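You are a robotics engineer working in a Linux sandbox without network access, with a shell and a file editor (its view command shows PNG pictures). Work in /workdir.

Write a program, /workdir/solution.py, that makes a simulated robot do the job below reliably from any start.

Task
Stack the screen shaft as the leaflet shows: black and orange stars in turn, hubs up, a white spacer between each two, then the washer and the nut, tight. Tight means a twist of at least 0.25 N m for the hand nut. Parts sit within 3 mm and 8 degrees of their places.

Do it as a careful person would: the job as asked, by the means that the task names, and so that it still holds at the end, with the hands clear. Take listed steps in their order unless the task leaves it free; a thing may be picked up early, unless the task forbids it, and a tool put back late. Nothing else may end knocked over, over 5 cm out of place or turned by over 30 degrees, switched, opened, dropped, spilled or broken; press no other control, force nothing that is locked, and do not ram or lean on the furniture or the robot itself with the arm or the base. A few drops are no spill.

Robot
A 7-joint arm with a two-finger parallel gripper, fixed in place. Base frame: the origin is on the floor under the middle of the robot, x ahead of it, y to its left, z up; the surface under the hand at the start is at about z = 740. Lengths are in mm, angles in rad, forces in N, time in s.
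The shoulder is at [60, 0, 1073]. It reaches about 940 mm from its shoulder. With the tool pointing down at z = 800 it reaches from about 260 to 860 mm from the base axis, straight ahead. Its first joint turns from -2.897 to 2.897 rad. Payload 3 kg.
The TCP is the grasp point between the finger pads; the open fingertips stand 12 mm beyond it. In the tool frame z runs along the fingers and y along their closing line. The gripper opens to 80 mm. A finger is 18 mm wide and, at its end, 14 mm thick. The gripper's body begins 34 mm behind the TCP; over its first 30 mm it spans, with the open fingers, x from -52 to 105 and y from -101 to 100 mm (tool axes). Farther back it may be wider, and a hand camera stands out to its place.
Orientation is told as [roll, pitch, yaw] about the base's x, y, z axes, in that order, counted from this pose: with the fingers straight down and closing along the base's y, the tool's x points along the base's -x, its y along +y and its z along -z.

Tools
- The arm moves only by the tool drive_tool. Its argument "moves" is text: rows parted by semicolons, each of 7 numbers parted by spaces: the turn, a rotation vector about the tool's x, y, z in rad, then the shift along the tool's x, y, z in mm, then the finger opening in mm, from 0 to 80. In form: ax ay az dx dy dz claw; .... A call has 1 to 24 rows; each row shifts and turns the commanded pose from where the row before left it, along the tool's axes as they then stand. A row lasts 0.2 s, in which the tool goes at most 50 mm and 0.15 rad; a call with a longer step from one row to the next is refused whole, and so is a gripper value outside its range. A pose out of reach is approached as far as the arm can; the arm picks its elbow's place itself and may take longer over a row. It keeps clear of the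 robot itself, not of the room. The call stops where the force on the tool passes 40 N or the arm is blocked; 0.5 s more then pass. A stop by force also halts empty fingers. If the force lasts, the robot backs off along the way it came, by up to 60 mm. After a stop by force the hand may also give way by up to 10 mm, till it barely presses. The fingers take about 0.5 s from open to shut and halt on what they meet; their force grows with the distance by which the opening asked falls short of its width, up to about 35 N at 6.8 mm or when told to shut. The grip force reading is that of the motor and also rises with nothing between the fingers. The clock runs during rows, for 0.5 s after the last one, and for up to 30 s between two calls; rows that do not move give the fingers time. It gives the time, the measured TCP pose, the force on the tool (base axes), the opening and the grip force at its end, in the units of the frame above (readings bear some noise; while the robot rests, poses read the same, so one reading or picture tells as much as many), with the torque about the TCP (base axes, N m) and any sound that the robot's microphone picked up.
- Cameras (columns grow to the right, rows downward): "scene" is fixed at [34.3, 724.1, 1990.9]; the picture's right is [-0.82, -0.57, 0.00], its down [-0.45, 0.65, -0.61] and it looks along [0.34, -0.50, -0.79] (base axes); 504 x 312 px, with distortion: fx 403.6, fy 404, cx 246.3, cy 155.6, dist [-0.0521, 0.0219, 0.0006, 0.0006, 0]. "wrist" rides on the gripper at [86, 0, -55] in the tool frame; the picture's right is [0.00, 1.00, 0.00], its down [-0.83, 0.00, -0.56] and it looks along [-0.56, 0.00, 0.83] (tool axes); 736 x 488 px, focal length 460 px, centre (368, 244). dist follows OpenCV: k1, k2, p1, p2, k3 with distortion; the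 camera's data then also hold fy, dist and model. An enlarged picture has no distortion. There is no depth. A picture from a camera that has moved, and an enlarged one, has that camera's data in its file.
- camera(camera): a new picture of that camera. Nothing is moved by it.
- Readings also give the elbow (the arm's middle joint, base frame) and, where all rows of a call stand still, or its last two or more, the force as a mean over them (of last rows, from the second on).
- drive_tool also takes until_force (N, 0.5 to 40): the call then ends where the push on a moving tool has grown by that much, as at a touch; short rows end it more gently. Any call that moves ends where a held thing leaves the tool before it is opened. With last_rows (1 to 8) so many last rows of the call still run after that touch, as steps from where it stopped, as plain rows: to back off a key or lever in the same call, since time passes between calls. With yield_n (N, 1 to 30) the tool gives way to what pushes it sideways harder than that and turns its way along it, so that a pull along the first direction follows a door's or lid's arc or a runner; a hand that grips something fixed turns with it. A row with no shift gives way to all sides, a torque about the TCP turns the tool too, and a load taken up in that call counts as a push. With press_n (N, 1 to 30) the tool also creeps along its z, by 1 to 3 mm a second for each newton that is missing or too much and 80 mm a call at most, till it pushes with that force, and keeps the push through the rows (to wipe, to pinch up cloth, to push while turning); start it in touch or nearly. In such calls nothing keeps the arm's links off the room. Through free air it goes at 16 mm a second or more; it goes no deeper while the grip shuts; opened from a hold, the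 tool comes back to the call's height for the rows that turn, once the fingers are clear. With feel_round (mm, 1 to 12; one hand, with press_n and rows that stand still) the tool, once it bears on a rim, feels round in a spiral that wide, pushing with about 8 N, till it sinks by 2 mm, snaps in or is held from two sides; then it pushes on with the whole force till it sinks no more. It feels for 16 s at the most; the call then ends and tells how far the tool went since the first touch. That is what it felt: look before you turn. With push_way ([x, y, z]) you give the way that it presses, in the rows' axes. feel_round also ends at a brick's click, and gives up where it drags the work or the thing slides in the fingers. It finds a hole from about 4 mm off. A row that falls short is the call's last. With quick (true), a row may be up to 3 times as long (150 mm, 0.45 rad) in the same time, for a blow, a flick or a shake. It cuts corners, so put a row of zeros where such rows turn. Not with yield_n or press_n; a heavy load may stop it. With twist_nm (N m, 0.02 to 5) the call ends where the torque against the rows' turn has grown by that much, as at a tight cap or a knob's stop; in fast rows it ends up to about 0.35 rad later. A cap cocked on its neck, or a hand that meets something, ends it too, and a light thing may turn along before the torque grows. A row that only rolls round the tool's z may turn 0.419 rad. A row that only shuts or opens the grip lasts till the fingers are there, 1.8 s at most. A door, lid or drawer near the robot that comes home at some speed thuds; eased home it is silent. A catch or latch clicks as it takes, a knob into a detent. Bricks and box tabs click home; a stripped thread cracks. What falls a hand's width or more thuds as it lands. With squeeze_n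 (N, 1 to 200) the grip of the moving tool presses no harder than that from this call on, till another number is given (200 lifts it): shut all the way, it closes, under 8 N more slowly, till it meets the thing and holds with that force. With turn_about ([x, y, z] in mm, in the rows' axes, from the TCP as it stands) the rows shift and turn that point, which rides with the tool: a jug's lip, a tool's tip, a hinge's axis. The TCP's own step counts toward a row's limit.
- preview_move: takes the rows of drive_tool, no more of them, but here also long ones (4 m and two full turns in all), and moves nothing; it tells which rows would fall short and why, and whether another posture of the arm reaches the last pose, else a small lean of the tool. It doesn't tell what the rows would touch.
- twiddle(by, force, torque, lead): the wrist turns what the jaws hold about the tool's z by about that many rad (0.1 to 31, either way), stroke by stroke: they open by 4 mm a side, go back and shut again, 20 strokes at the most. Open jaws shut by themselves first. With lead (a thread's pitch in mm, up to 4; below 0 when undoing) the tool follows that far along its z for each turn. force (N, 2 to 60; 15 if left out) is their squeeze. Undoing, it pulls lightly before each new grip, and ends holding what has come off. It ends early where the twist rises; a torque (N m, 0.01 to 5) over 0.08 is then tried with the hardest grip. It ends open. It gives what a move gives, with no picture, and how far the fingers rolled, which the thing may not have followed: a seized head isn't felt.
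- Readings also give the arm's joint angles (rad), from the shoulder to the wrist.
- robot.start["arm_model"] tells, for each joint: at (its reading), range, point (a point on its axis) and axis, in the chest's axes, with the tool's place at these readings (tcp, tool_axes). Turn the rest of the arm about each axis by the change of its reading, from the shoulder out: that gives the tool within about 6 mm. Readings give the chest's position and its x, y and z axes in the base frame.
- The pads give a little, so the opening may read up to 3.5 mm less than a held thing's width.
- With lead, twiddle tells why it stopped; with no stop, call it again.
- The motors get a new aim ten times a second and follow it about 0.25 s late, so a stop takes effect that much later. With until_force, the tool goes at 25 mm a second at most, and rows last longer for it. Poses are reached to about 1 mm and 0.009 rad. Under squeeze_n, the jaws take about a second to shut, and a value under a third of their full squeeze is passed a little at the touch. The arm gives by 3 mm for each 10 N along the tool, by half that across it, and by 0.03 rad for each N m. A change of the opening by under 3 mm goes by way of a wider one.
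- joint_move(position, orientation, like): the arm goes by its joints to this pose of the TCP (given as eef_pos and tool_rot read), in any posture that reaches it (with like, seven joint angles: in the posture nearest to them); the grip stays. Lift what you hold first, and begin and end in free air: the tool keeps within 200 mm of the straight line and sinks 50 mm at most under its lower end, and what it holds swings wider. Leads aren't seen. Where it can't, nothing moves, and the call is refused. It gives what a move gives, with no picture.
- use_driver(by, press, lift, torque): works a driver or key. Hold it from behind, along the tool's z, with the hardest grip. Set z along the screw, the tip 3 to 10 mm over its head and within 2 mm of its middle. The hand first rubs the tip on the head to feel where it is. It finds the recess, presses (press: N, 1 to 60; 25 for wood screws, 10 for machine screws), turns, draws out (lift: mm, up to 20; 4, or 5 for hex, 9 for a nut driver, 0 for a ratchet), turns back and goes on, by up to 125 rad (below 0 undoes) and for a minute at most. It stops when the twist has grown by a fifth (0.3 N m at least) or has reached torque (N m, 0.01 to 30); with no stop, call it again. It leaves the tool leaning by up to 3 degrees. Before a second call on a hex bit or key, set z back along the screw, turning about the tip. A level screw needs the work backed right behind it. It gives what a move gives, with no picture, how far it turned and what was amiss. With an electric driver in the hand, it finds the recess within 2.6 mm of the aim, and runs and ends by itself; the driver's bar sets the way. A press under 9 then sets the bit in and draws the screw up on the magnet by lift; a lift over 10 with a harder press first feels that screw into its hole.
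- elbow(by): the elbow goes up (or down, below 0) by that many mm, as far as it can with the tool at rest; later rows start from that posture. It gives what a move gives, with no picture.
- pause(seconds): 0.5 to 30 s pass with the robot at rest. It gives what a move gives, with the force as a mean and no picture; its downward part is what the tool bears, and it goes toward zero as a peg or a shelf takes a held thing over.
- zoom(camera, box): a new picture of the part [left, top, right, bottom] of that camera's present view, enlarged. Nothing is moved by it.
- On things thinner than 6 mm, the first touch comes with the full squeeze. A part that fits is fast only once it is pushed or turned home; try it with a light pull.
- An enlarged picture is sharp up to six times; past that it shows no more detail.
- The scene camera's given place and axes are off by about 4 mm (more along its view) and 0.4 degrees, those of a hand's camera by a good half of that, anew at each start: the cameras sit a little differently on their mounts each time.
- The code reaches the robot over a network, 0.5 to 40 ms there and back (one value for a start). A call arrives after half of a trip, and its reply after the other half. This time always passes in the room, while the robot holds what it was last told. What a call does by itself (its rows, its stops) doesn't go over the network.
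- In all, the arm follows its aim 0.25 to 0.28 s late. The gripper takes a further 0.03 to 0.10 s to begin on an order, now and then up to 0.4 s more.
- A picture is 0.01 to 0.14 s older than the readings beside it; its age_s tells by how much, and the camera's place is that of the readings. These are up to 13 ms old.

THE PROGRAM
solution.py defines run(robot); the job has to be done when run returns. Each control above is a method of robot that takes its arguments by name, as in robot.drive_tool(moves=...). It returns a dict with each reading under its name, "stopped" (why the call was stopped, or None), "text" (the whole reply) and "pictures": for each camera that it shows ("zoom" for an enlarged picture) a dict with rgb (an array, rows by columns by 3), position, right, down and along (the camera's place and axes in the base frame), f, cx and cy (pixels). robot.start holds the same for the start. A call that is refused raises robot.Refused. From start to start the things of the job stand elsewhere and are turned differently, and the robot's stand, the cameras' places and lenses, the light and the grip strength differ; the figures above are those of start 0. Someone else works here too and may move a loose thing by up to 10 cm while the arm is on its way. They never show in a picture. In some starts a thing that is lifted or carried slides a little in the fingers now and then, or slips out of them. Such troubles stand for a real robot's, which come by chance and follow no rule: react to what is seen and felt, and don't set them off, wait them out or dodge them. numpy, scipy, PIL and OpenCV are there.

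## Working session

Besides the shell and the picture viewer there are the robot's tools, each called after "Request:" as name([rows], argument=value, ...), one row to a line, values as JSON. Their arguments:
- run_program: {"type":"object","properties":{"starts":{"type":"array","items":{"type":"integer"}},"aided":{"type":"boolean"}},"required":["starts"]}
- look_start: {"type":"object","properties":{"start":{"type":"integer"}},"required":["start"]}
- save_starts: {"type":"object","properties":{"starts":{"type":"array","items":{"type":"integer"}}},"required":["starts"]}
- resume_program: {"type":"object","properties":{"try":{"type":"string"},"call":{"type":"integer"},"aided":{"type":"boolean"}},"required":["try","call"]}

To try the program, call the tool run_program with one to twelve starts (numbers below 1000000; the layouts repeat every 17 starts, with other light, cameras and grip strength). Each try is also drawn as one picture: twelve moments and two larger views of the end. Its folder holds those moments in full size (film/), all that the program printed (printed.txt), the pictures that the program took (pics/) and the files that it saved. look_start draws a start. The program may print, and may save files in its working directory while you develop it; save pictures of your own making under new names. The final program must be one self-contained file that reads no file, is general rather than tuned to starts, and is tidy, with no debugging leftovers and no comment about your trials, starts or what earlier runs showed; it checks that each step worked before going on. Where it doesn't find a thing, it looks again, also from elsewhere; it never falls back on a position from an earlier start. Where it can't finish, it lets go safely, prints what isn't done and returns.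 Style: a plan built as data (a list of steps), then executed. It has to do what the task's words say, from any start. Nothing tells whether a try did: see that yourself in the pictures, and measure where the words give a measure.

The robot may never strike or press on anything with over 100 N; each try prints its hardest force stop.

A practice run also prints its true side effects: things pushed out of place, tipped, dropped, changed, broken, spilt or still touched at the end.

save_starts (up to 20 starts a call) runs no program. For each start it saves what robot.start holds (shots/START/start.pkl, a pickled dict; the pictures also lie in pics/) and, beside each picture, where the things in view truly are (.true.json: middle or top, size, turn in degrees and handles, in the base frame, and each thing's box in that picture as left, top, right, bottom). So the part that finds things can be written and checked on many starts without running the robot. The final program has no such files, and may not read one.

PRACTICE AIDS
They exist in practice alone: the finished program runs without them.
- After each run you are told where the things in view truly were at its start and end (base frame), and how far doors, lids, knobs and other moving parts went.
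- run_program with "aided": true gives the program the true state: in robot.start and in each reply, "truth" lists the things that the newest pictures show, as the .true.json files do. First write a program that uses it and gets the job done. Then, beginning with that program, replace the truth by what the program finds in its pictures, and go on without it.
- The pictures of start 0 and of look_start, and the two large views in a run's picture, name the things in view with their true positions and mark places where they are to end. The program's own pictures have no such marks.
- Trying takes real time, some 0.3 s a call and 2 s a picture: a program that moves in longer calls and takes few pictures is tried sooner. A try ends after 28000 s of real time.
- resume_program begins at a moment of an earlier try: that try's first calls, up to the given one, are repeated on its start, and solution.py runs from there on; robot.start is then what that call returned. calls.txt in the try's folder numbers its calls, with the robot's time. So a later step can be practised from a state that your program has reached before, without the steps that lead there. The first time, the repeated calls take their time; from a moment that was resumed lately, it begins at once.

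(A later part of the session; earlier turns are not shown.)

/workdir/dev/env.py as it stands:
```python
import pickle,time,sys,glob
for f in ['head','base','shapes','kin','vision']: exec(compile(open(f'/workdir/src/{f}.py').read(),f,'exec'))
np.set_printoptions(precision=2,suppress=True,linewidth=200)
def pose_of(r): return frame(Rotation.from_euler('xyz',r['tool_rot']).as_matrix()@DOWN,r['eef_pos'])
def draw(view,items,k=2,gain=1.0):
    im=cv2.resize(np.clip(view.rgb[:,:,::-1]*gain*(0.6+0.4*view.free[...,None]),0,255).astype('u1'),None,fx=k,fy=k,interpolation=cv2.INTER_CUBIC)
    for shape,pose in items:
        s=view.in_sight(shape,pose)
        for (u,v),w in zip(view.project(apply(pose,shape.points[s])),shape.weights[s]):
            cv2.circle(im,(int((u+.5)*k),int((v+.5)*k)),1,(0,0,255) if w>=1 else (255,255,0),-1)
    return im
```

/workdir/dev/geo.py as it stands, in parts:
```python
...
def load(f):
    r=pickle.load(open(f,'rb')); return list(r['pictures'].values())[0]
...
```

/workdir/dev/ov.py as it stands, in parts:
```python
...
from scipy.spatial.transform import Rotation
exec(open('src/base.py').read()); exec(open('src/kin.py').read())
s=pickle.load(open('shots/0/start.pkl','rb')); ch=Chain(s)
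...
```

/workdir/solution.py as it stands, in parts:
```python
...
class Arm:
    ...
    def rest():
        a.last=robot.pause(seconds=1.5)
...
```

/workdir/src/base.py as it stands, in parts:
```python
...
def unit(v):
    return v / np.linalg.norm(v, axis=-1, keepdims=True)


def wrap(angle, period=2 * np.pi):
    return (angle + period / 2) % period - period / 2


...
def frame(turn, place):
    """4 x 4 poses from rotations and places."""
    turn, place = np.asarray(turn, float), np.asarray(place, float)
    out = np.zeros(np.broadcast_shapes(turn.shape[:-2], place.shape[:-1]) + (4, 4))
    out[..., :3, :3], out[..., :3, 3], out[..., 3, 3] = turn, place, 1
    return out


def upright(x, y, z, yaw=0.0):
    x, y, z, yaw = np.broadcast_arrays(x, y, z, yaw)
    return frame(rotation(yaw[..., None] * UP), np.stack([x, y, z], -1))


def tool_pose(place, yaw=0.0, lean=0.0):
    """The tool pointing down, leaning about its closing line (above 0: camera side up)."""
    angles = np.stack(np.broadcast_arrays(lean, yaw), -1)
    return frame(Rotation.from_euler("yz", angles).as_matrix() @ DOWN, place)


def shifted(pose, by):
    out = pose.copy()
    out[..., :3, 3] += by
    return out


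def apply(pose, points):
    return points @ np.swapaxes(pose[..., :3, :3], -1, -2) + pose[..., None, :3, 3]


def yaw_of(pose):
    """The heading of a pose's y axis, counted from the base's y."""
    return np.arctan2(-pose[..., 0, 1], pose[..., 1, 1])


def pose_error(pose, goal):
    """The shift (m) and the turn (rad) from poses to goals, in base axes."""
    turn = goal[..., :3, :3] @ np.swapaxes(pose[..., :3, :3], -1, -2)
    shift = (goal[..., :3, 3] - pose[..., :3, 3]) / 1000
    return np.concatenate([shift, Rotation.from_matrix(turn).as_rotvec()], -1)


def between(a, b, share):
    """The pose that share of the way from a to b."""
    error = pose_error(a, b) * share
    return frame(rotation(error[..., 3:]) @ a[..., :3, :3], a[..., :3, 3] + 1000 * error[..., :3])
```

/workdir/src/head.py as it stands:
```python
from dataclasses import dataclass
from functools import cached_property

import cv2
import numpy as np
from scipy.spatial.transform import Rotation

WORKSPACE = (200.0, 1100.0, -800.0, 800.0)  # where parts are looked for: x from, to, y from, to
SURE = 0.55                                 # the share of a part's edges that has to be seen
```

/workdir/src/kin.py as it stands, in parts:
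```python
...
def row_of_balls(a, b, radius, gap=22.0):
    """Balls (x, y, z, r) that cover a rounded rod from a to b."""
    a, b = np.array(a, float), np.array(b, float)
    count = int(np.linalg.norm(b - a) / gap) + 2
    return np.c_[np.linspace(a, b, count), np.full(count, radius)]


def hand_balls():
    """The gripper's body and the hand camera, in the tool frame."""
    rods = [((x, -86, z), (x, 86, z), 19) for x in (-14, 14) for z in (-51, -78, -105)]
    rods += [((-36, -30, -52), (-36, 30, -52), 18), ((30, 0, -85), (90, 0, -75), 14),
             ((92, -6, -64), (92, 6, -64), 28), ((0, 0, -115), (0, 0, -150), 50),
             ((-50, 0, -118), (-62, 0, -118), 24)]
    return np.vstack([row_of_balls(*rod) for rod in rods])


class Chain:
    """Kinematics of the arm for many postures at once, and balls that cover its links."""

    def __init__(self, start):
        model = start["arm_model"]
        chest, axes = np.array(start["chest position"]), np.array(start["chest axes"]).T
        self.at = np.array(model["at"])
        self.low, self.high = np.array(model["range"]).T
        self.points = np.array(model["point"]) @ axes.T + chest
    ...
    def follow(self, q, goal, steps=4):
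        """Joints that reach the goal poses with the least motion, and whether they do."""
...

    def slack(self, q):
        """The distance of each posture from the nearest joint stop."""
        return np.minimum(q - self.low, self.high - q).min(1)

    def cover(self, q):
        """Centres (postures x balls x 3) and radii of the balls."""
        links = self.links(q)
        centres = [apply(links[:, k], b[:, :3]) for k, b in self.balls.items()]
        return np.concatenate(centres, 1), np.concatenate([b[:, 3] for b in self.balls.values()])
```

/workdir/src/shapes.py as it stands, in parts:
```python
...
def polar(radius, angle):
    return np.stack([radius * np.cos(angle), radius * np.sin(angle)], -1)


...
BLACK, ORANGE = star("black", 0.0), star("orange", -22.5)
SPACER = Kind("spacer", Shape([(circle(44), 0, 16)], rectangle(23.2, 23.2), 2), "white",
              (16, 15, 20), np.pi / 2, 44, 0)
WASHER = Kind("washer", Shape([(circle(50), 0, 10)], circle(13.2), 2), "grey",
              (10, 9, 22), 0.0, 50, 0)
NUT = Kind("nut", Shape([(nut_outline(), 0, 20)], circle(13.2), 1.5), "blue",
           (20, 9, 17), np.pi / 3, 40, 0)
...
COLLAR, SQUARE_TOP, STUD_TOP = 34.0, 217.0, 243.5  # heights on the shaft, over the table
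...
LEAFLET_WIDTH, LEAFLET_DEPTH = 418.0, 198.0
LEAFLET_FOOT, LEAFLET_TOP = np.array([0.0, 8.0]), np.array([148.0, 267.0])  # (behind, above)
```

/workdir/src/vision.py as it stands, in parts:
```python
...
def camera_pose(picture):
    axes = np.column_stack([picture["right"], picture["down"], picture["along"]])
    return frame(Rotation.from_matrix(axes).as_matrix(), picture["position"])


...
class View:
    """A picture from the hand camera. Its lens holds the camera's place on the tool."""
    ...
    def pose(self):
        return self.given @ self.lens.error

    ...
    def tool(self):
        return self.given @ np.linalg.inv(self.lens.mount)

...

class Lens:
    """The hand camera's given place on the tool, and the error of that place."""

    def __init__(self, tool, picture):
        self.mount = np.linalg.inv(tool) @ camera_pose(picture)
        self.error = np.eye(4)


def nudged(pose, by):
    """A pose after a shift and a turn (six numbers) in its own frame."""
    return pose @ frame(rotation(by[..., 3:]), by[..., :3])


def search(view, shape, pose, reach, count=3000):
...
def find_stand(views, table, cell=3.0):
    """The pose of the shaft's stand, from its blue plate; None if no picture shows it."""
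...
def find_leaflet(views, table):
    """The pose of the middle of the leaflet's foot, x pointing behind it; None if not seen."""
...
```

```bash
cd /workdir; python - <<'E'
import re
s=open('src/kin.py').read()
old=s[s.index('def hand_balls'):s.index('class Chain')]
new='''def hand_balls():
    """The gripper's body and the hand camera, in the tool frame."""
    rods = [((x, -86, z), (x, 86, z), 19) for x in (-14, 14) for z in (-51, -78, -105)]
    rods += [((-36, -30, -56), (-36, 30, -56), 18), ((30, 0, -85), (90, 0, -75), 14),
             ((92, -6, -64), (92, 6, -64), 26), ((0, 0, -115), (0, 0, -150), 50),
             ((0, -50, -128), (0, -62, -128), 30)]
    return np.vstack([row_of_balls(*rod) for rod in rods])


def finger_balls(opening):
    """The two fingers, in the tool frame."""
    rods = [((x, side * (opening / 2 + 7), 5), (x, side * (opening / 2 + 16), -30), 7)
            for x in (-3, 3) for side in (-1, 1)]
    return np.vstack([row_of_balls(*rod, gap=12) for rod in rods])


'''
s=s.replace(old,new)
s=s.replace('''    def slack(self, q):''','''    def postures(self, goal, swing):
        """Joints for goal poses with the elbow swung aside by about so much, and which fit."""
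        q = np.tile(self.at, (len(goal), 1))
        q[:, 0] = np.arctan2(goal[:, 1, 3], goal[:, 0, 3] - self.shoulder[0]) - 0.7 * swing
        q[:, 1], q[:, 2], q[:, 4] = 0.4, swing, 0
        links = self.links(q)[:, 6]
        twist = wrap(yaw_of(goal) - yaw_of(links @ self.tool)) * np.sign(self.axes[6, 2])
        middle = (self.low[6] + self.high[6]) / 2
        q[:, 6] = middle + wrap(q[:, 6] + twist - middle)
        return self.follow(q, goal, 16)

    def slack(self, q):''')
open('src/kin.py','w').write(s)
E
cat > src/scene.py <<'E'
# ---------------------------------------------------------------- the room, and ways through it

@dataclass(eq=False)
class Part:
    kind: Kind
    pose: np.ndarray
    support: float = 1.0  # how well a picture bore it out

    @property
    def place(self):
        return self.pose[:3, 3]


class Scene:
    """What is known of the table and the things on it."""

    def __init__(self):
        self.stand = upright(0.0, 0.0, TABLE)
        self.leaflet = None
        self.loose = []
        self.stack = []

    @property
    def table(self):
        return self.stand[2, 3]

    @property
    def level(self):
        """The height over the table at which the next part is to rest."""
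        return COLLAR + sum(kind.shape.height for kind in self.stack)

    def on_shaft(self, height, turn=0.0):
        return self.stand @ upright(0, 0, height, turn)

    def from_post(self, points, place, radius, height):
        beside = np.linalg.norm(points[..., :2] - place[:2], axis=-1) - radius
        return np.hypot(np.maximum(beside, 0), np.maximum(points[..., 2] - self.table - height, 0))

    def from_plate(self, points):
        return np.linalg.norm(np.maximum(np.abs(apply(np.linalg.inv(self.stand), points)) - PLATE, 0), axis=-1)

    def from_leaflet(self, points):
        if self.leaflet is None:
            return np.full(points.shape[:-1], np.inf)
        local = apply(np.linalg.inv(self.leaflet), points)
        slopes = (LEAFLET_TOP - LEAFLET_FOOT, LEAFLET_TOP - (LEAFLET_DEPTH, 0))
        normals = unit(np.array([(-slopes[0][1], slopes[0][0]), (0, 1), (slopes[1][1], -slopes[1][0])]))
        outside = ((local[..., ::2] - LEAFLET_TOP) @ normals.T).max(-1)
        return np.hypot(np.maximum(outside, 0), np.maximum(np.abs(local[..., 1]) - LEAFLET_WIDTH / 2, 0))

    def room(self, centres, radii, but=None, shaft=True):
        """How clear sets of balls stand: 1 or more is ample, 0 is a touch."""
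        gaps = [(self.from_leaflet(centres), 35), (self.from_plate(centres), 8)]
        gaps += [(self.from_post(centres, part.place, part.kind.shape.radius,
                                 part.place[2] - self.table + part.kind.shape.height), 8)
                 for part in self.loose if part is not but]
        if shaft:
            gaps += [(self.from_post(centres, self.stand[:3, 3], 16, STUD_TOP), 35),
                     (self.from_post(centres, self.stand[:3, 3], BLACK.shape.radius, self.level), 15)]
        return np.min([((gap - radii) / ample).min(-1) for gap, ample in gaps], 0)


@dataclass
class Route:
    """A straight way down to a pose, and the arm's posture at its top."""
    top: np.ndarray
    joints: np.ndarray
    end: np.ndarray
    choice: int


def plan_route(chain, joints, scene, goals, costs, opening, but=None, shaft=True):
    """The best way down from the cruising height to one of some tool poses; None if there is none."""
    swings = np.array([0.0, -0.45, 0.45, -0.9, 0.9])
    choice, swing = (a.ravel() for a in np.meshgrid(np.arange(len(goals)), swings))
    q, fits = chain.postures(goals[choice], swing)
    fits &= chain.slack(q) > 0.08
    if not fits.any():
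        return None
    q, choice, swing = q[fits], choice[fits], swing[fits]
    ends, fingers = goals[choice], finger_balls(opening)
    climb = np.outer(np.maximum(scene.table + CRUISE - ends[:, 2, 3], 0), UP)
    room, slack = np.full(len(q), np.inf), np.full(len(q), np.inf)
    for share in (0, 0.1, 0.25, 0.45, 0.7, 1):
        poses = shifted(ends, share * climb)
        q, fits = chain.follow(q, poses, 5)
        centres, radii = chain.cover(q)
        room = np.min([room, (centres[..., 2] - radii - scene.table).min(1) / 6,
                       scene.room(centres, radii, but, shaft),
                       scene.room(apply(poses, fingers[:, :3]), fingers[:, 3], but, shaft)], 0)
        slack = np.minimum(slack, np.where(fits, chain.slack(q), 0))
    cost = (np.asarray(costs)[choice] + 0.3 * np.abs(swing) + 0.04 * np.abs(q - joints).sum(1)
            + 4 * np.maximum(0, 1 - room) + 4 * np.maximum(0, 0.35 - slack))
    cost[(room < 0.2) | (slack < 0.08)] = np.inf
    best = cost.argmin()
    if np.isinf(cost[best]):
        return None
    print('   plan room %.2f slack %.2f swing %.2f cost %.2f yaw %.2f lean %.2f q'%(room[best],slack[best],swing[best],cost[best],yaw_of(ends[best]),np.arcsin(ends[best,2,0])),q[best].round(2))  #DBG
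    return Route(poses[best], q[best], ends[best], choice[best])


def grips(part):
    """Tool poses that hold a lying part from the side, and a cost for each."""
    kind = part.kind
    turns = np.arange(24) * np.pi / 12 if kind is not NUT else NUT_VALLEY + np.arange(6) * np.pi / 3
    ways = np.array([(0, 0), (-0.12, 0), (0.15, 0), (0.3, 0), (0.45, 0), (0.6, 0), (0.7, 3), (0.8, 6)])
    turn, lean, short = np.array([(t, *way) for t in turns for way in ways]).T
    lowest = FINGERTIP * np.cos(lean) + FINGER_WIDTH / 2 * np.abs(np.sin(lean))
    places = np.c_[-short[:, None] * polar(1, turn + np.pi), kind.shoulder + 2 + lowest]
    return part.pose @ tool_pose(places, turn, lean), 2.5 * np.abs(lean) + 0.5 * (lean != 0) + 0.05 * short
E
cat >> src/head.py <<'E'
TABLE = 740.0                               # the table's height, until it is measured
CRUISE = 350.0                              # over the table: the tool clears everything here
FINGERTIP, FINGER_WIDTH = 12.0, 18.0
E
cat >> src/shapes.py <<'E'
PLATE = np.array([50.0, 75.0, 12.0])  # half depth, half width and height, with its screws
NUT_VALLEY = 0.0
E
sed -i "s/'kin','vision'\]/'kin','vision','scene']/" dev/env.py
cat >> dev/env.py <<'E'
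def kind_of(t):
    n=t['name']
    if 'screen star' in n: return BLACK if max(t['size'])<128 else ORANGE
    return {'star spacer':SPACER,'end washer':WASHER,'hand nut':NUT}.get(n)
E
cat > dev/t_plan.py <<'E'
exec(open('/workdir/dev/env.py').read())
import json
ST=[(590,-50),(590,0),(590,-100),(640,-50),(690,0),(590,50),(590,-100),(640,-100),(640,-50)]
LF=[(816,-10,0),(788,-88,-2),(818,-57,1),(871,-62,1),(923,-18,-1),(825,49,0),(820,-56,-1),(837,-187,-8),(842,0,-1)]
for s in map(int,sys.argv[1:]):
    st=pickle.load(open(f'shots/{s}/start.pkl','rb')); ch=Chain(st); sc=Scene()
    T=json.load(open(f'shots/{s}/pics/000_scene.true.json'))['things']
    sc.loose=[Part(kind_of(t),upright(*t['centre'][:2],740,np.radians(t['yaw']))) for t in T if kind_of(t)]
    if s<9: sc.stand=upright(*ST[s],740); sc.leaflet=upright(*LF[s][:2],740,np.radians(LF[s][2]))
    else:
        w=[p for p in sc.loose if p.kind is WASHER][0].place; sc.stand=upright(round((w[0]-130-40)/50)*50+40,round(w[1]/50)*50,740); sc.leaflet=upright(w[0]+100,w[1],740)
    sc.stack=[BLACK,SPACER]*4
    print('start',s,sc.stand[:2,3])
    for p in sc.loose:
        t=time.time(); g,c=grips(p)
        print('%-12s'%p.kind.name,p.place[:2],end='')
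        r=plan_route(ch,ch.at,sc,g,c,p.kind.width+20,p)
        if r is None: print('  NONE')
    print(time.time()-t)
E
python dev/t_plan.py 0 4 9 15
```

```text
start 0 [590. -50.]
black star   [501. 127.]   plan room 1.95 slack 0.50 swing 0.00 cost 0.06 yaw 0.82 lean 0.00 q [ 0.32 -0.28 -0.04  2.33 -0.01  1.1  -0.53]
spacer       [ 750. -174.]   plan room 0.65 slack 0.68 swing 0.45 cost 2.56 yaw -0.26 lean 0.15 q [-0.43  0.71  0.33  0.97 -0.2   1.63  0.1 ]
orange star  [ 514. -230.]   plan room 1.77 slack 0.67 swing 0.00 cost 0.05 yaw 0.12 lean 0.00 q [-0.43 -0.13 -0.04  2.17 -0.01  1.1  -0.59]
spacer       [ 667. -204.]   plan room 1.00 slack 0.85 swing 0.00 cost 1.41 yaw -0.77 lean 0.30 q [-0.37  0.48  0.01  1.31  0.11  1.63  0.4 ]
black star   [ 494. -434.]   plan room 6.14 slack 1.04 swing 0.00 cost 0.08 yaw -0.26 lean 0.00 q [-0.75  0.19 -0.04  1.78  0.01  1.18 -0.53]
spacer       [ 658. -349.]   plan room 3.27 slack 0.83 swing 0.00 cost 0.10 yaw 0.05 lean 0.00 q [-0.5   0.45 -0.03  1.39  0.02  1.3  -0.59]
orange star  [533. 317.]   plan room 5.93 slack 0.89 swing 0.00 cost 0.09 yaw 1.03 lean 0.00 q [ 0.63  0.05 -0.04  1.96  0.    1.13 -0.44]
spacer       [ 787. -429.]   plan room 2.94 slack 0.40 swing 0.00 cost 1.83 yaw 2.08 lean 0.45 q [-0.42  0.87 -0.15  0.84 -0.14  1.06 -2.52]
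black star   [710. 180.]   plan room 1.21 slack 0.91 swing 0.00 cost 0.11 yaw 0.87 lean 0.00 q [ 0.3   0.39 -0.03  1.49  0.01  1.26 -0.61]
washer       [721. -68.]   plan room 0.43 slack 0.73 swing 0.00 cost 4.03 yaw 0.73 lean 0.45 q [ 0.07  0.63 -0.12  1.09 -0.24  1.75 -0.77]
nut          [763. 312.]   plan room 1.00 slack 0.52 swing 0.00 cost 0.19 yaw 0.61 lean 0.00 q [ 0.43  0.91 -0.03  0.63  0.02  1.6  -0.2 ]
0.6394591331481934
start 4 [690.   0.]
black star   [528.  70.]   plan room 2.77 slack 0.55 swing 0.00 cost 0.06 yaw -0.89 lean 0.00 q [ 0.08 -0.24  0.06  2.28  0.02  1.09  1.03]
spacer       [835. -89.]   plan room 0.44 slack 0.49 swing -0.45 cost 4.21 yaw -1.88 lean 0.45 q [-0.16  0.84 -0.14  0.81  0.55  1.48  1.59]
orange star  [ 629. -190.]   plan room 2.21 slack 1.00 swing 0.00 cost 0.11 yaw -1.34 lean 0.00 q [-0.38  0.14  0.06  1.84 -0.01  1.16  1.03]
spacer       [ 865. -189.]   plan room 1.04 slack 0.49 swing 0.90 cost 3.05 yaw 2.95 lean 0.70 q [-0.75  0.7   0.67  1.41 -0.68  0.5  -2.81]
black star   [ 662. -384.]   plan room 5.58 slack 0.80 swing 0.00 cost 0.15 yaw -1.47 lean 0.00 q [-0.61  0.54  0.05  1.26 -0.03  1.35  0.91]
spacer       [ 800. -291.]   plan room 1.61 slack 0.51 swing 0.00 cost 1.01 yaw -0.80 lean -0.12 q [-0.37  0.93  0.03  0.62 -0.08  1.48  0.45]
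orange star  [608. 382.]   plan room 7.84 slack 0.92 swing 0.00 cost 0.08 yaw -0.28 lean 0.00 q [ 0.56  0.36  0.06  1.53 -0.02  1.25  0.9 ]
spacer       [ 781. -413.]   plan room 2.12 slack 0.42 swing 0.00 cost 1.58 yaw 2.13 lean 0.30 q [-0.49  0.99 -0.    0.56 -0.15  1.33 -2.6 ]
black star   [810. 249.]   plan room 3.09 slack 0.55 swing 0.00 cost 0.97 yaw -0.37 lean -0.12 q [ 0.33  0.91  0.02  0.65 -0.09  1.49  0.71]
washer       [857.  11.]  NONE
nut          [733. 417.]   plan room 2.19 slack 0.54 swing 0.00 cost 0.97 yaw 0.28 lean -0.12 q [ 0.55  0.86  0.04  0.74 -0.06  1.42  0.3 ]
0.5630407333374023
start 9 [640. -50.]
black star   [483. 116.]   plan room 3.40 slack 0.43 swing 0.00 cost 0.02 yaw 0.16 lean 0.00 q [ 0.25 -0.34  0.02  2.39  0.01  1.1   0.1 ]
spacer       [ 715. -192.]   plan room 1.62 slack 0.71 swing 0.00 cost 1.80 yaw -1.85 lean 0.45 q [-0.54  0.45  0.17  1.43  0.38  1.33  1.36]
orange star  [ 483. -184.]   plan room 2.32 slack 0.51 swing 0.00 cost 0.04 yaw -0.66 lean 0.00 q [-0.43 -0.27  0.02  2.32  0.01  1.09  0.25]
spacer       [ 745. -273.]   plan room 0.99 slack 0.70 swing 0.00 cost 0.16 yaw -0.44 lean 0.00 q [-0.39  0.65  0.01  1.07 -0.01  1.42  0.06]
black star   [ 527. -444.]   plan room 6.67 slack 0.98 swing 0.00 cost 0.10 yaw -0.82 lean 0.00 q [-0.77  0.28  0.02  1.64 -0.    1.22  0.06]
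spacer       [ 862. -329.]   plan room 0.96 slack 0.14 swing 0.00 cost 4.05 yaw -2.69 lean 0.80 q [-0.56  0.91  0.13  0.85  0.65  0.98  1.92]
orange star  [480. 307.]   plan room 6.67 slack 0.71 swing 0.00 cost 0.05 yaw 0.56 lean 0.00 q [ 0.61 -0.1   0.02  2.13  0.    1.11  0.07]
spacer       [ 827. -436.]   plan room 1.92 slack 0.27 swing 0.00 cost 3.03 yaw 2.65 lean 0.70 q [-0.54  0.82  0.04  1.05 -0.01  0.57 -3.17]
black star   [698. 152.]   plan room 2.55 slack 0.95 swing 0.00 cost 0.07 yaw 0.02 lean 0.00 q [ 0.22  0.32  0.02  1.59 -0.01  1.23  0.22]
washer       [757. -43.]  NONE
nut          [730. 326.]   plan room 3.16 slack 0.67 swing 0.00 cost 0.13 yaw 0.58 lean 0.00 q [ 0.44  0.7   0.01  1.   -0.01  1.45 -0.12]
0.6563465595245361
start 15 [640. 150.]
black star   [528. 156.]   plan room 0.55 slack 0.68 swing 0.00 cost 4.75 yaw 2.08 lean 0.80 q [ 0.9  -0.14 -0.29  2.26 -0.89  1.28 -1.08]
spacer       [791. -28.]   plan room 1.17 slack 0.63 swing 0.90 cost 0.40 yaw 0.63 lean 0.00 q [-0.44  0.71  0.66  1.11 -0.41  1.45 -0.49]
orange star  [ 640. -140.]   plan room 3.81 slack 0.99 swing 0.00 cost 0.06 yaw 0.35 lean 0.00 q [-0.2   0.13 -0.03  1.85  0.01  1.16 -0.59]
spacer       [ 790. -166.]   plan room 1.91 slack 0.65 swing 0.00 cost 0.12 yaw 0.68 lean 0.00 q [-0.21  0.72 -0.03  0.96  0.02  1.46 -0.91]
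black star   [ 651. -337.]   plan room 6.44 slack 0.89 swing 0.00 cost 0.07 yaw 0.05 lean 0.00 q [-0.49  0.41 -0.03  1.46  0.01  1.27 -0.58]
spacer       [ 788. -236.]   plan room 2.17 slack 0.58 swing 0.00 cost 0.14 yaw 0.73 lean 0.00 q [-0.3   0.85 -0.03  0.73  0.02  1.56 -1.05]
orange star  [586. 425.]   plan room 4.51 slack 0.90 swing 0.00 cost 0.11 yaw 1.27 lean 0.00 q [ 0.71  0.39 -0.03  1.48  0.01  1.27 -0.6 ]
spacer       [ 786. -333.]   plan room 2.19 slack 0.44 swing 0.00 cost 0.94 yaw -0.30 lean -0.12 q [-0.43  0.97 -0.02  0.55  0.04  1.5  -0.14]
black star   [752. 273.]   plan room 1.39 slack 0.63 swing -0.45 cost 1.20 yaw 1.66 lean 0.15 q [ 0.64  0.79 -0.43  0.9   0.15  1.54 -1.35]
washer       [788. 136.]   plan room 0.21 slack 0.54 swing 0.00 cost 5.38 yaw -1.26 lean 0.60 q [-0.05  0.83  0.16  0.85  0.46  1.63  1.32]
nut          [881. 326.]  NONE
0.22286438941955566
```

```bash
cd /workdir; cat > src/arm.py <<'E'
# ---------------------------------------------------------------- moving

class Trouble(Exception):
    """A step cannot be finished."""


class Arm:
    """The robot's controls, in terms of poses."""

    def __init__(self, robot):
        self.robot, self.chain = robot, Chain(robot.start)
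        self.claw, self.lens = OPEN, Lens()
        self.note(robot.start, settled=True)

    def note(self, reply, settled=False):
        """Take in a reply. Returns whether its call ran to the end."""
        turn = Rotation.from_euler("xyz", reply["tool_rot"]).as_matrix() @ DOWN
        self.pose, self.joints = frame(turn, reply["eef_pos"]), np.array(reply["joint angles"])
        self.reply, self.opening = reply, reply["grip_width"]
        ended = not reply["stopped"] and "out of reach" not in reply["text"]
        if settled or not ended:
            self.aim = self.pose
        self.log()  #DBG
        return ended

    def log(self):  #DBG
        r=self.reply; x=[l for l in r['text'].split('\n') if not l.startswith(('time','eef_pos','tool_rot','wrist_force','ft_torque','grip_','joint','elbow','chest','mean force','stops so'))]  #DBG
        if VERBOSE or x or r['stopped']: print('   t',r['time'],r['eef_pos'],r['tool_rot'],'F',r['wrist_force'],'T',r['ft_torque'],'w',r['grip_width'],r['stopped'],x)  #DBG

    def drive(self, rows, **options):
        text = "; ".join(" ".join(f"{v:.5f}" for v in (*row, self.claw)) for row in rows)
        return self.note(self.robot.drive_tool(moves=text, **options))

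    def glide(self, goal, step=45.0, rest=2, **options):
        """Go straight to a pose. Returns whether nothing stopped the tool."""
        error = pose_error(self.aim, goal)
        count = int(max(1000 * np.linalg.norm(error[:3]) / step, np.linalg.norm(error[3:]) / 0.14)) + 1
        poses = between(self.aim, goal, np.linspace(0, 1, count + 1)[:, None])
        steps = np.linalg.inv(poses[:-1]) @ poses[1:]
        rows = np.c_[Rotation.from_matrix(steps[:, :3, :3]).as_rotvec(), steps[:, :3, 3]]
        rows = np.vstack([rows, np.zeros((rest, 6))])
        self.aim = goal
        return all(self.drive(rows[k:k + 24], **options) for k in range(0, len(rows), 24))

    def rise_to(self, z):
        return self.aim[2, 3] > z - 1 or self.glide(shifted(self.aim, (z - self.aim[2, 3]) * UP))

    def swing_to(self, pose, joints):
        """Go by the joints to a pose in free air."""
        angles = Rotation.from_matrix(pose[:3, :3] @ DOWN).as_euler("xyz")
        try:
            reply = self.robot.joint_move(position=pose[:3, 3].tolist(), orientation=angles.tolist(),
                                          like=joints.tolist())
        except self.robot.Refused as refusal:
            print('   refused', refusal)  #DBG
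            return False
        self.aim = pose
        return self.note(reply)

    def jaws(self, opening):
        self.claw = min(opening, OPEN)
        self.drive(np.zeros((1, 6)))

    def holds(self, kind):
        return self.claw == 0 and kind.width - 5 < self.opening < kind.width + 8

    def look(self):
        picture = self.robot.camera(camera="wrist")["pictures"]["wrist"]
        self.lens.note(self.pose, picture)
        return View(picture, self.lens, self.opening)
E
python - <<'E'
s=open('/workdir/src/vision.py').read()
old=s[s.index('class Lens:'):s.index('def nudged')]
new='''class Lens:
    """The hand camera's given place on the tool, and the error of that place."""

    def __init__(self):
        self.mounts, self.mount, self.error = [], np.eye(4), np.eye(4)

    def note(self, tool, picture):
        self.mounts.append(np.linalg.inv(tool) @ camera_pose(picture))
        mean = np.mean(self.mounts, 0)
        self.mount = frame(Rotation.from_matrix(mean[:3, :3]).as_matrix(), mean[:3, 3])


'''
s=s.replace(old,new)
open('/workdir/src/vision.py','w').write(s)
E
echo 'OPEN = 80.0' >> src/head.py
cat > dev/build.sh <<'E'
#!/bin/bash
# usage: build.sh extra_file...  -> solution.py
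cd /workdir
( for f in head base shapes kin vision scene arm; do cat src/$f.py; echo; echo; done; for f in "$@"; do cat $f; echo; echo; done ) > solution.py
python -c "import ast;ast.parse(open('/workdir/solution.py').read())"
E
chmod +x dev/build.sh
cat > dev/x_survey.py <<'E'
VERBOSE=False
import pickle,time
def run(robot):
    arm=Arm(robot); log=[]
    def snap():
        r=robot.camera(camera='wrist'); arm.lens.note(arm.pose,r['pictures']['wrist']); log.append(dict(pic=r['pictures']['wrist'],last={k:v for k,v in arm.reply.items() if k!='truth'}))
        return View(r['pictures']['wrist'],arm.lens,80)
    views=[]
    for az in (-0.62,0,0.62):
        arm.glide(tool_pose([60+415*np.cos(az),415*np.sin(az),1270],az,0.2)); views.append(snap())
    stand=find_stand(views,740); leaf=find_leaflet(views,740)
    print('stand',stand[:2,3].round(1),np.degrees(yaw_of(stand)).round(1),'leaf',leaf[:2,3].round(),np.degrees(yaw_of(leaf)).round(1))
    S=stand[:3,3]; az=np.arctan2(S[1],S[0]-60)
    for yaw,lean in ((1.4,0.15),(-1.4,0.15),(0,0.0)):
        t=tool_pose([0,0,0],az+yaw,lean); cam=t@arm.lens.mount
        p=S+[0,0,170]-cam[:3,2]*290-cam[:3,3]; t=shifted(t,p)
        q,ok=arm.chain.postures(t[None],np.zeros(1))
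        t0=time.time(); r=arm.swing_to(t,q[0]); 
        print(p.round(),ok,r,(arm.joints-q[0]).round(2),(pose_error(arm.pose,t)*1000).round(1),arm.reply['time'],round(time.time()-t0,1)); snap()
    pickle.dump(dict(start=robot.start,log=log),open('survey.pkl','wb'))
E
dev/build.sh dev/x_survey.py
```

```text
(no output)
```

Request:
run_program(starts=[9,10,11,12,13,14,15,16], aided=true)

```text
start 9: the program ran to its end; ended at 25 s after 12 calls; force stops 0; side effects: none; picture: runs/009_start9/film.png
truly, at the start (base frame, mm): screen star middle [483.0, 116.0, 752.0], turned -96.0 degrees; star spacer middle [715.0, -192.0, 748.0], turned -46.0 degrees; screen star middle [483.0, -184.0, 752.0], turned -53.0 degrees; star spacer middle [745.0, -273.0, 748.0], turned -115.0 degrees; screen star middle [527.0, -444.0, 752.0], turned -92.0 degrees; star spacer middle [862.0, -329.0, 748.0], turned -154.0 degrees; screen star middle [480.0, 307.0, 752.0], turned -103.0 degrees; star spacer middle [827.0, -436.0, 748.0], turned -58.0 degrees; screen star middle [698.0, 152.0, 752.0], turned -59.0 degrees; end washer middle [757.0, -43.0, 745.0], turned -53.0 degrees; hand nut middle [730.0, 326.0, 750.0], turned -87.0 degrees
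truly, at the end (base frame, mm): screen star middle [483.0, 116.0, 752.0], turned -96.0 degrees; star spacer middle [715.0, -192.0, 748.0], turned -46.0 degrees; screen star middle [483.0, -184.0, 752.0], turned -53.0 degrees; star spacer middle [745.0, -273.0, 748.0], turned -115.0 degrees; screen star middle [527.0, -444.0, 752.0], turned -92.0 degrees; star spacer middle [862.0, -329.0, 748.0], turned -154.0 degrees; screen star middle [480.0, 307.0, 752.0], turned -103.0 degrees; star spacer middle [827.0, -436.0, 748.0], turned -58.0 degrees; screen star middle [698.0, 152.0, 752.0], turned -59.0 degrees; end washer middle [757.0, -43.0, 745.0], turned -53.0 degrees; hand nut middle [730.0, 326.0, 750.0], turned -87.0 degrees
stand [642.2 -51.3] 0.3 leaf [872. -43.] -1.6
[ 630.  -99. 1104.] [ True] True [ 0.17  0.   -0.18 -0.    0.02 -0.   -0.02] [-0.3  0.7 -0.3 -3.4 -1.1 -1.6] 17.5 5.0
[ 638.   -2. 1105.] [ True] True [ 0.18  0.   -0.19 -0.    0.01  0.   -0.01] [ 0.2 -0.1  0.4  2.2 -1.8 -1.2] 22.1 2.5
[ 565.  -45. 1095.] [ True] True [ 0.04 -0.   -0.04  0.   -0.01  0.    0.01] [0.4 0.4 0.  0.  0.  1.1] 24.8 1.4

start 10: the program ran to its end; ended at 23 s after 12 calls; force stops 0; side effects: none; picture: runs/009_start10/film.png
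truly, at the start (base frame, mm): screen star middle [538.0, 174.0, 752.0], turned -56.0 degrees; star spacer middle [847.0, -54.0, 748.0], turned -58.0 degrees; screen star middle [626.0, -164.0, 752.0], turned -178.0 degrees; star spacer middle [757.0, -139.0, 748.0], turned -147.0 degrees; screen star middle [551.0, -331.0, 752.0], turned 179.0 degrees; star spacer middle [762.0, -281.0, 748.0], turned -18.0 degrees; screen star middle [629.0, 366.0, 752.0], turned -73.0 degrees; star spacer middle [741.0, -404.0, 748.0], turned -116.0 degrees; screen star middle [775.0, 179.0, 752.0], turned -53.0 degrees; end washer middle [852.0, 28.0, 745.0], turned -81.0 degrees; hand nut middle [782.0, 329.0, 750.0], turned -64.0 degrees
truly, at the end (base frame, mm): screen star middle [538.0, 174.0, 752.0], turned -56.0 degrees; star spacer middle [847.0, -54.0, 748.0], turned -58.0 degrees; screen star middle [626.0, -164.0, 752.0], turned -178.0 degrees; star spacer middle [757.0, -139.0, 748.0], turned -147.0 degrees; screen star middle [551.0, -331.0, 752.0], turned 179.0 degrees; star spacer middle [762.0, -281.0, 748.0], turned -18.0 degrees; screen star middle [629.0, 366.0, 752.0], turned -73.0 degrees; star spacer middle [741.0, -404.0, 748.0], turned -116.0 degrees; screen star middle [775.0, 179.0, 752.0], turned -53.0 degrees; end washer middle [852.0, 28.0, 745.0], turned -81.0 degrees; hand nut middle [782.0, 329.0, 750.0], turned -64.0 degrees
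stand [688.4  -2.3] 0.0 leaf [916.  -3.] 0.1
[ 679.  -51. 1104.] [ True] True [-0.01 -0.    0.02  0.   -0.   -0.    0.01] [ 0.2  0.2 -0.2  0.3  1.9  5. ] 16.2 3.7
[ 681.   46. 1104.] [ True] True [ 0.05 -0.   -0.05  0.    0.01 -0.   -0.01] [-0.4 -0.   0.2  4.6  2.8 -0.4] 20.7 2.2
[ 6.110e+02 -1.000e+00  1.095e+03] [ True] True [ 0.02  0.   -0.02 -0.   -0.    0.   -0.  ] [-0.  -0.4 -0.6 -2.  -1.  -1.7] 23.3 1.5

start 11: the program ran to its end; ended at 26 s after 12 calls; force stops 0; side effects: none; picture: runs/009_start11/film.png
truly, at the start (base frame, mm): screen star middle [584.0, 230.0, 752.0], turned -65.0 degrees; star spacer middle [798.0, 10.0, 748.0], turned -100.0 degrees; screen star middle [571.0, -140.0, 752.0], turned -64.0 degrees; star spacer middle [710.0, -156.0, 748.0], turned -98.0 degrees; screen star middle [641.0, -338.0, 752.0], turned -125.0 degrees; star spacer middle [800.0, -161.0, 748.0], turned -54.0 degrees; screen star middle [599.0, 399.0, 752.0], turned -91.0 degrees; star spacer middle [783.0, -277.0, 748.0], turned 5.0 degrees; screen star middle [839.0, 272.0, 752.0], turned -49.0 degrees; end washer middle [795.0, 92.0, 745.0], turned -68.0 degrees; hand nut middle [728.0, 481.0, 750.0], turned -122.0 degrees
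truly, at the end (base frame, mm): screen star middle [584.0, 230.0, 752.0], turned -65.0 degrees; star spacer middle [798.0, 10.0, 748.0], turned -100.0 degrees; screen star middle [571.0, -140.0, 752.0], turned -64.0 degrees; star spacer middle [710.0, -156.0, 748.0], turned -98.0 degrees; screen star middle [641.0, -338.0, 752.0], turned -125.0 degrees; star spacer middle [800.0, -161.0, 748.0], turned -54.0 degrees; screen star middle [599.0, 399.0, 752.0], turned -91.0 degrees; star spacer middle [783.0, -277.0, 748.0], turned 5.0 degrees; screen star middle [839.0, 272.0, 752.0], turned -49.0 degrees; end washer middle [795.0, 92.0, 745.0], turned -68.0 degrees; hand nut middle [728.0, 481.0, 750.0], turned -122.0 degrees
stand [694.7  50.1] 0.3 leaf [894. -55.] -8.3
[ 690.    2. 1104.] [ True] True [ 0.06  0.   -0.06 -0.    0.01  0.   -0.01] [-0.3  0.6 -0.1  3.8 -2.3 -2.9] 19.2 5.1
[ 683.   97. 1104.] [ True] True [ 0.02 -0.   -0.03  0.    0.01 -0.   -0.01] [ 0.1  0.2 -0.1 -1.   3.8 -0.6] 23.7 2.6
[ 618.   44. 1095.] [ True] True [-0.03 -0.    0.03  0.   -0.    0.    0.  ] [ 0.4  0.  -0.4  1.8  2.1  2.8] 26.4 1.7

start 12: the program ran to its end; ended at 27 s after 12 calls; force stops 0; side effects: none; picture: runs/009_start12/film.png
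truly, at the start (base frame, mm): screen star middle [419.0, 180.0, 752.0], turned -92.0 degrees; star spacer middle [700.0, -23.0, 748.0], turned -68.0 degrees; screen star middle [452.0, -93.0, 752.0], turned -90.0 degrees; star spacer middle [589.0, -42.0, 748.0], turned -110.0 degrees; screen star middle [553.0, -305.0, 752.0], turned -92.0 degrees; star spacer middle [749.0, -170.0, 748.0], turned -53.0 degrees; screen star middle [507.0, 470.0, 752.0], turned -118.0 degrees; star spacer middle [739.0, -299.0, 748.0], turned -105.0 degrees; screen star middle [701.0, 315.0, 752.0], turned -36.0 degrees; end washer middle [726.0, 176.0, 745.0], turned -115.0 degrees; hand nut middle [696.0, 443.0, 750.0], turned -96.0 degrees
truly, at the end (base frame, mm): screen star middle [419.0, 180.0, 752.0], turned -92.0 degrees; star spacer middle [700.0, -23.0, 748.0], turned -68.0 degrees; screen star middle [452.0, -93.0, 752.0], turned -90.0 degrees; star spacer middle [589.0, -42.0, 748.0], turned -110.0 degrees; screen star middle [553.0, -305.0, 752.0], turned -92.0 degrees; star spacer middle [749.0, -170.0, 748.0], turned -53.0 degrees; screen star middle [507.0, 470.0, 752.0], turned -118.0 degrees; star spacer middle [739.0, -299.0, 748.0], turned -105.0 degrees; screen star middle [701.0, 315.0, 752.0], turned -36.0 degrees; end washer middle [726.0, 176.0, 745.0], turned -115.0 degrees; hand nut middle [696.0, 443.0, 750.0], turned -96.0 degrees
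stand [590.6  99.2] 0.1 leaf [822.  92.] -1.5
[ 591.   50. 1105.] [ True] True [ 0.04 -0.   -0.04  0.   -0.   -0.    0.  ] [-0.3  0.1 -0.1 -0.   2.   1.6] 19.8 5.0
[ 573.  145. 1105.] [ True] True [-0.07 -0.    0.07  0.    0.   -0.   -0.  ] [ 0.   0.  -0.2 -0.1  3.1  2.3] 24.2 2.4
[ 514.   85. 1095.] [ True] True [ 0.02 -0.   -0.02  0.   -0.   -0.   -0.  ] [-0.1  0.  -0.2 -0.6  2.9 -3.1] 27.1 1.5

start 13: the program ran to its end; ended at 23 s after 12 calls; force stops 0; side effects: none; picture: runs/009_start13/film.png
truly, at the start (base frame, mm): screen star middle [481.0, 125.0, 752.0], turned -59.0 degrees; star spacer middle [618.0, -160.0, 748.0], turned -90.0 degrees; screen star middle [461.0, -150.0, 752.0], turned -74.0 degrees; star spacer middle [743.0, -202.0, 748.0], turned -45.0 degrees; screen star middle [539.0, -340.0, 752.0], turned -113.0 degrees; star spacer middle [715.0, -297.0, 748.0], turned -23.0 degrees; screen star middle [512.0, 381.0, 752.0], turned -81.0 degrees; star spacer middle [855.0, -347.0, 748.0], turned -87.0 degrees; screen star middle [759.0, 245.0, 752.0], turned -73.0 degrees; end washer middle [799.0, 90.0, 745.0], turned -95.0 degrees; hand nut middle [737.0, 405.0, 750.0], turned -121.0 degrees
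truly, at the end (base frame, mm): screen star middle [481.0, 125.0, 752.0], turned -59.0 degrees; star spacer middle [618.0, -160.0, 748.0], turned -90.0 degrees; screen star middle [461.0, -150.0, 752.0], turned -74.0 degrees; star spacer middle [743.0, -202.0, 748.0], turned -45.0 degrees; screen star middle [539.0, -340.0, 752.0], turned -113.0 degrees; star spacer middle [715.0, -297.0, 748.0], turned -23.0 degrees; screen star middle [512.0, 381.0, 752.0], turned -81.0 degrees; star spacer middle [855.0, -347.0, 748.0], turned -87.0 degrees; screen star middle [759.0, 245.0, 752.0], turned -73.0 degrees; end washer middle [799.0, 90.0, 745.0], turned -95.0 degrees; hand nut middle [737.0, 405.0, 750.0], turned -121.0 degrees
stand [641.1   0.7] 0.9 leaf [855. -97.] 3.8
[ 633.  -48. 1104.] [ True] True [-0.04  0.    0.04 -0.   -0.    0.    0.  ] [-0.   1.   0.7 -0.2 -1.  -0.7] 15.5 4.1
[ 633.   49. 1104.] [ True] True [-0.01  0.    0.02  0.   -0.   -0.    0.01] [-0.3 -0.4  0.4  1.   0.2  3.2] 20.0 2.5
[5.640e+02 1.000e+00 1.095e+03] [ True] True [ 0.03 -0.   -0.02  0.   -0.   -0.01  0.01] [ 0.2 -0.2  0.3  2.   3.   1.2] 22.6 1.5

start 14: the program ran to its end; ended at 24 s after 12 calls; force stops 0; side effects: none; picture: runs/009_start14/film.png
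truly, at the start (base frame, mm): screen star middle [501.0, 90.0, 752.0], turned -108.0 degrees; star spacer middle [640.0, -185.0, 748.0], turned -78.0 degrees; screen star middle [506.0, -152.0, 752.0], turned -83.0 degrees; star spacer middle [788.0, -95.0, 748.0], turned -82.0 degrees; screen star middle [528.0, -333.0, 752.0], turned -86.0 degrees; star spacer middle [639.0, -300.0, 748.0], turned -23.0 degrees; screen star middle [528.0, 384.0, 752.0], turned -70.0 degrees; star spacer middle [713.0, -372.0, 748.0], turned 95.0 degrees; screen star middle [760.0, 231.0, 752.0], turned -43.0 degrees; end washer middle [760.0, 49.0, 745.0], turned -87.0 degrees; hand nut middle [608.0, 249.0, 750.0], turned -141.0 degrees
truly, at the end (base frame, mm): screen star middle [501.0, 90.0, 752.0], turned -108.0 degrees; star spacer middle [640.0, -185.0, 748.0], turned -78.0 degrees; screen star middle [506.0, -152.0, 752.0], turned -83.0 degrees; star spacer middle [788.0, -95.0, 748.0], turned -82.0 degrees; screen star middle [528.0, -333.0, 752.0], turned -86.0 degrees; star spacer middle [639.0, -300.0, 748.0], turned -23.0 degrees; screen star middle [528.0, 384.0, 752.0], turned -70.0 degrees; star spacer middle [713.0, -372.0, 748.0], turned 95.0 degrees; screen star middle [760.0, 231.0, 752.0], turned -43.0 degrees; end washer middle [760.0, 49.0, 745.0], turned -87.0 degrees; hand nut middle [608.0, 249.0, 750.0], turned -141.0 degrees
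stand [6.371e+02 4.000e-01] 0.4 leaf [860. -25.] 0.1
[ 629.  -48. 1104.] [ True] True [ 0.11  0.   -0.12  0.    0.01 -0.   -0.01] [ 0.2  1.1 -0.4  2.  -0.3 -0.2] 16.4 3.6
[ 628.   48. 1104.] [ True] True [ 0.1   0.   -0.1   0.    0.01  0.   -0.  ] [ 0.2  0.3  0.  -0.   0.   0.8] 20.9 2.0
[ 560.   -0. 1095.] [ True] True [ 0.03 -0.   -0.02  0.   -0.   -0.   -0.  ] [ 0.1 -0.3 -0.  -3.  -0.  -1.2] 23.6 1.3

start 15: the program ran to its end; ended at 25 s after 12 calls; force stops 0; side effects: none; picture: runs/009_start15/film.png
truly, at the start (base frame, mm): screen star middle [528.0, 156.0, 752.0], turned -76.0 degrees; star spacer middle [791.0, -28.0, 748.0], turned -69.0 degrees; screen star middle [640.0, -140.0, 752.0], turned -55.0 degrees; star spacer middle [790.0, -166.0, 748.0], turned -96.0 degrees; screen star middle [651.0, -337.0, 752.0], turned -132.0 degrees; star spacer middle [788.0, -236.0, 748.0], turned -63.0 degrees; screen star middle [586.0, 425.0, 752.0], turned -92.0 degrees; star spacer middle [786.0, -333.0, 748.0], turned -77.0 degrees; screen star middle [752.0, 273.0, 752.0], turned -70.0 degrees; end washer middle [788.0, 136.0, 745.0], turned -87.0 degrees; hand nut middle [881.0, 326.0, 750.0], turned -130.0 degrees
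truly, at the end (base frame, mm): screen star middle [528.0, 156.0, 752.0], turned -76.0 degrees; star spacer middle [791.0, -28.0, 748.0], turned -69.0 degrees; screen star middle [640.0, -140.0, 752.0], turned -55.0 degrees; star spacer middle [790.0, -166.0, 748.0], turned -96.0 degrees; screen star middle [651.0, -337.0, 752.0], turned -132.0 degrees; star spacer middle [788.0, -236.0, 748.0], turned -63.0 degrees; screen star middle [586.0, 425.0, 752.0], turned -92.0 degrees; star spacer middle [786.0, -333.0, 748.0], turned -77.0 degrees; screen star middle [752.0, 273.0, 752.0], turned -70.0 degrees; end washer middle [788.0, 136.0, 745.0], turned -87.0 degrees; hand nut middle [881.0, 326.0, 750.0], turned -130.0 degrees
stand [691.2  50.3] 0.2 leaf [873. -38.] -8.0
[ 687.    2. 1104.] [ True] True [-0.03  0.    0.03 -0.   -0.01  0.    0.01] [-0.1  0.4  0.5 -0.2 -2.   1.8] 18.4 4.6
[ 679.   97. 1104.] [ True] True [ 0.05 -0.   -0.06  0.    0.01 -0.   -0.  ] [-0.3 -0.5 -0.2  1.5  2.4  2.8] 22.8 2.2
[ 614.   44. 1095.] [ True] True [ 0.01  0.   -0.01 -0.   -0.    0.   -0.  ] [-0.2 -0.  -0.7  4.1 -1.7 -2.5] 25.5 1.4

start 16: the program ran to its end; ended at 24 s after 12 calls; force stops 0; side effects: none; picture: runs/009_start16/film.png
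truly, at the start (base frame, mm): screen star middle [442.0, 93.0, 752.0], turned -108.0 degrees; star spacer middle [650.0, -128.0, 748.0], turned -62.0 degrees; screen star middle [488.0, -172.0, 752.0], turned -86.0 degrees; star spacer middle [682.0, -216.0, 748.0], turned -120.0 degrees; screen star middle [483.0, -340.0, 752.0], turned -89.0 degrees; star spacer middle [654.0, -307.0, 748.0], turned 151.0 degrees; screen star middle [463.0, 378.0, 752.0], turned -99.0 degrees; star spacer middle [636.0, -423.0, 748.0], turned -72.0 degrees; screen star middle [776.0, 232.0, 752.0], turned -16.0 degrees; end washer middle [689.0, 64.0, 745.0], turned -97.0 degrees; hand nut middle [595.0, 372.0, 750.0], turned -93.0 degrees
truly, at the end (base frame, mm): screen star middle [442.0, 93.0, 752.0], turned -108.0 degrees; star spacer middle [650.0, -128.0, 748.0], turned -62.0 degrees; screen star middle [488.0, -172.0, 752.0], turned -86.0 degrees; star spacer middle [682.0, -216.0, 748.0], turned -120.0 degrees; screen star middle [483.0, -340.0, 752.0], turned -89.0 degrees; star spacer middle [654.0, -307.0, 748.0], turned 151.0 degrees; screen star middle [463.0, 378.0, 752.0], turned -99.0 degrees; star spacer middle [636.0, -423.0, 748.0], turned -72.0 degrees; screen star middle [776.0, 232.0, 752.0], turned -16.0 degrees; end washer middle [689.0, 64.0, 745.0], turned -97.0 degrees; hand nut middle [595.0, 372.0, 750.0], turned -93.0 degrees; leaflet middle [854.0, -116.0, 873.0], turned -88.0 degrees
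stand [590.   2.] 0.0 leaf [ 755. -117.] 1.5
[ 582.  -46. 1105.] [ True] True [ 0.02 -0.   -0.02 -0.   -0.    0.   -0.  ] [-0.2  0.8 -0.   2.3  1.6 -1.5] 17.1 5.1
[ 581.   50. 1105.] [ True] True [-0.14 -0.    0.13 -0.    0.01  0.01 -0.01] [ 0.2  0.6 -0.3  0.3 -1.9  3.5] 21.6 2.8
[ 513.    2. 1095.] [ True] True [ 0.01 -0.   -0.01  0.   -0.01 -0.    0.01] [ 0.1 -0.2 -0.   5.   0.   1.8] 24.2 1.6
```

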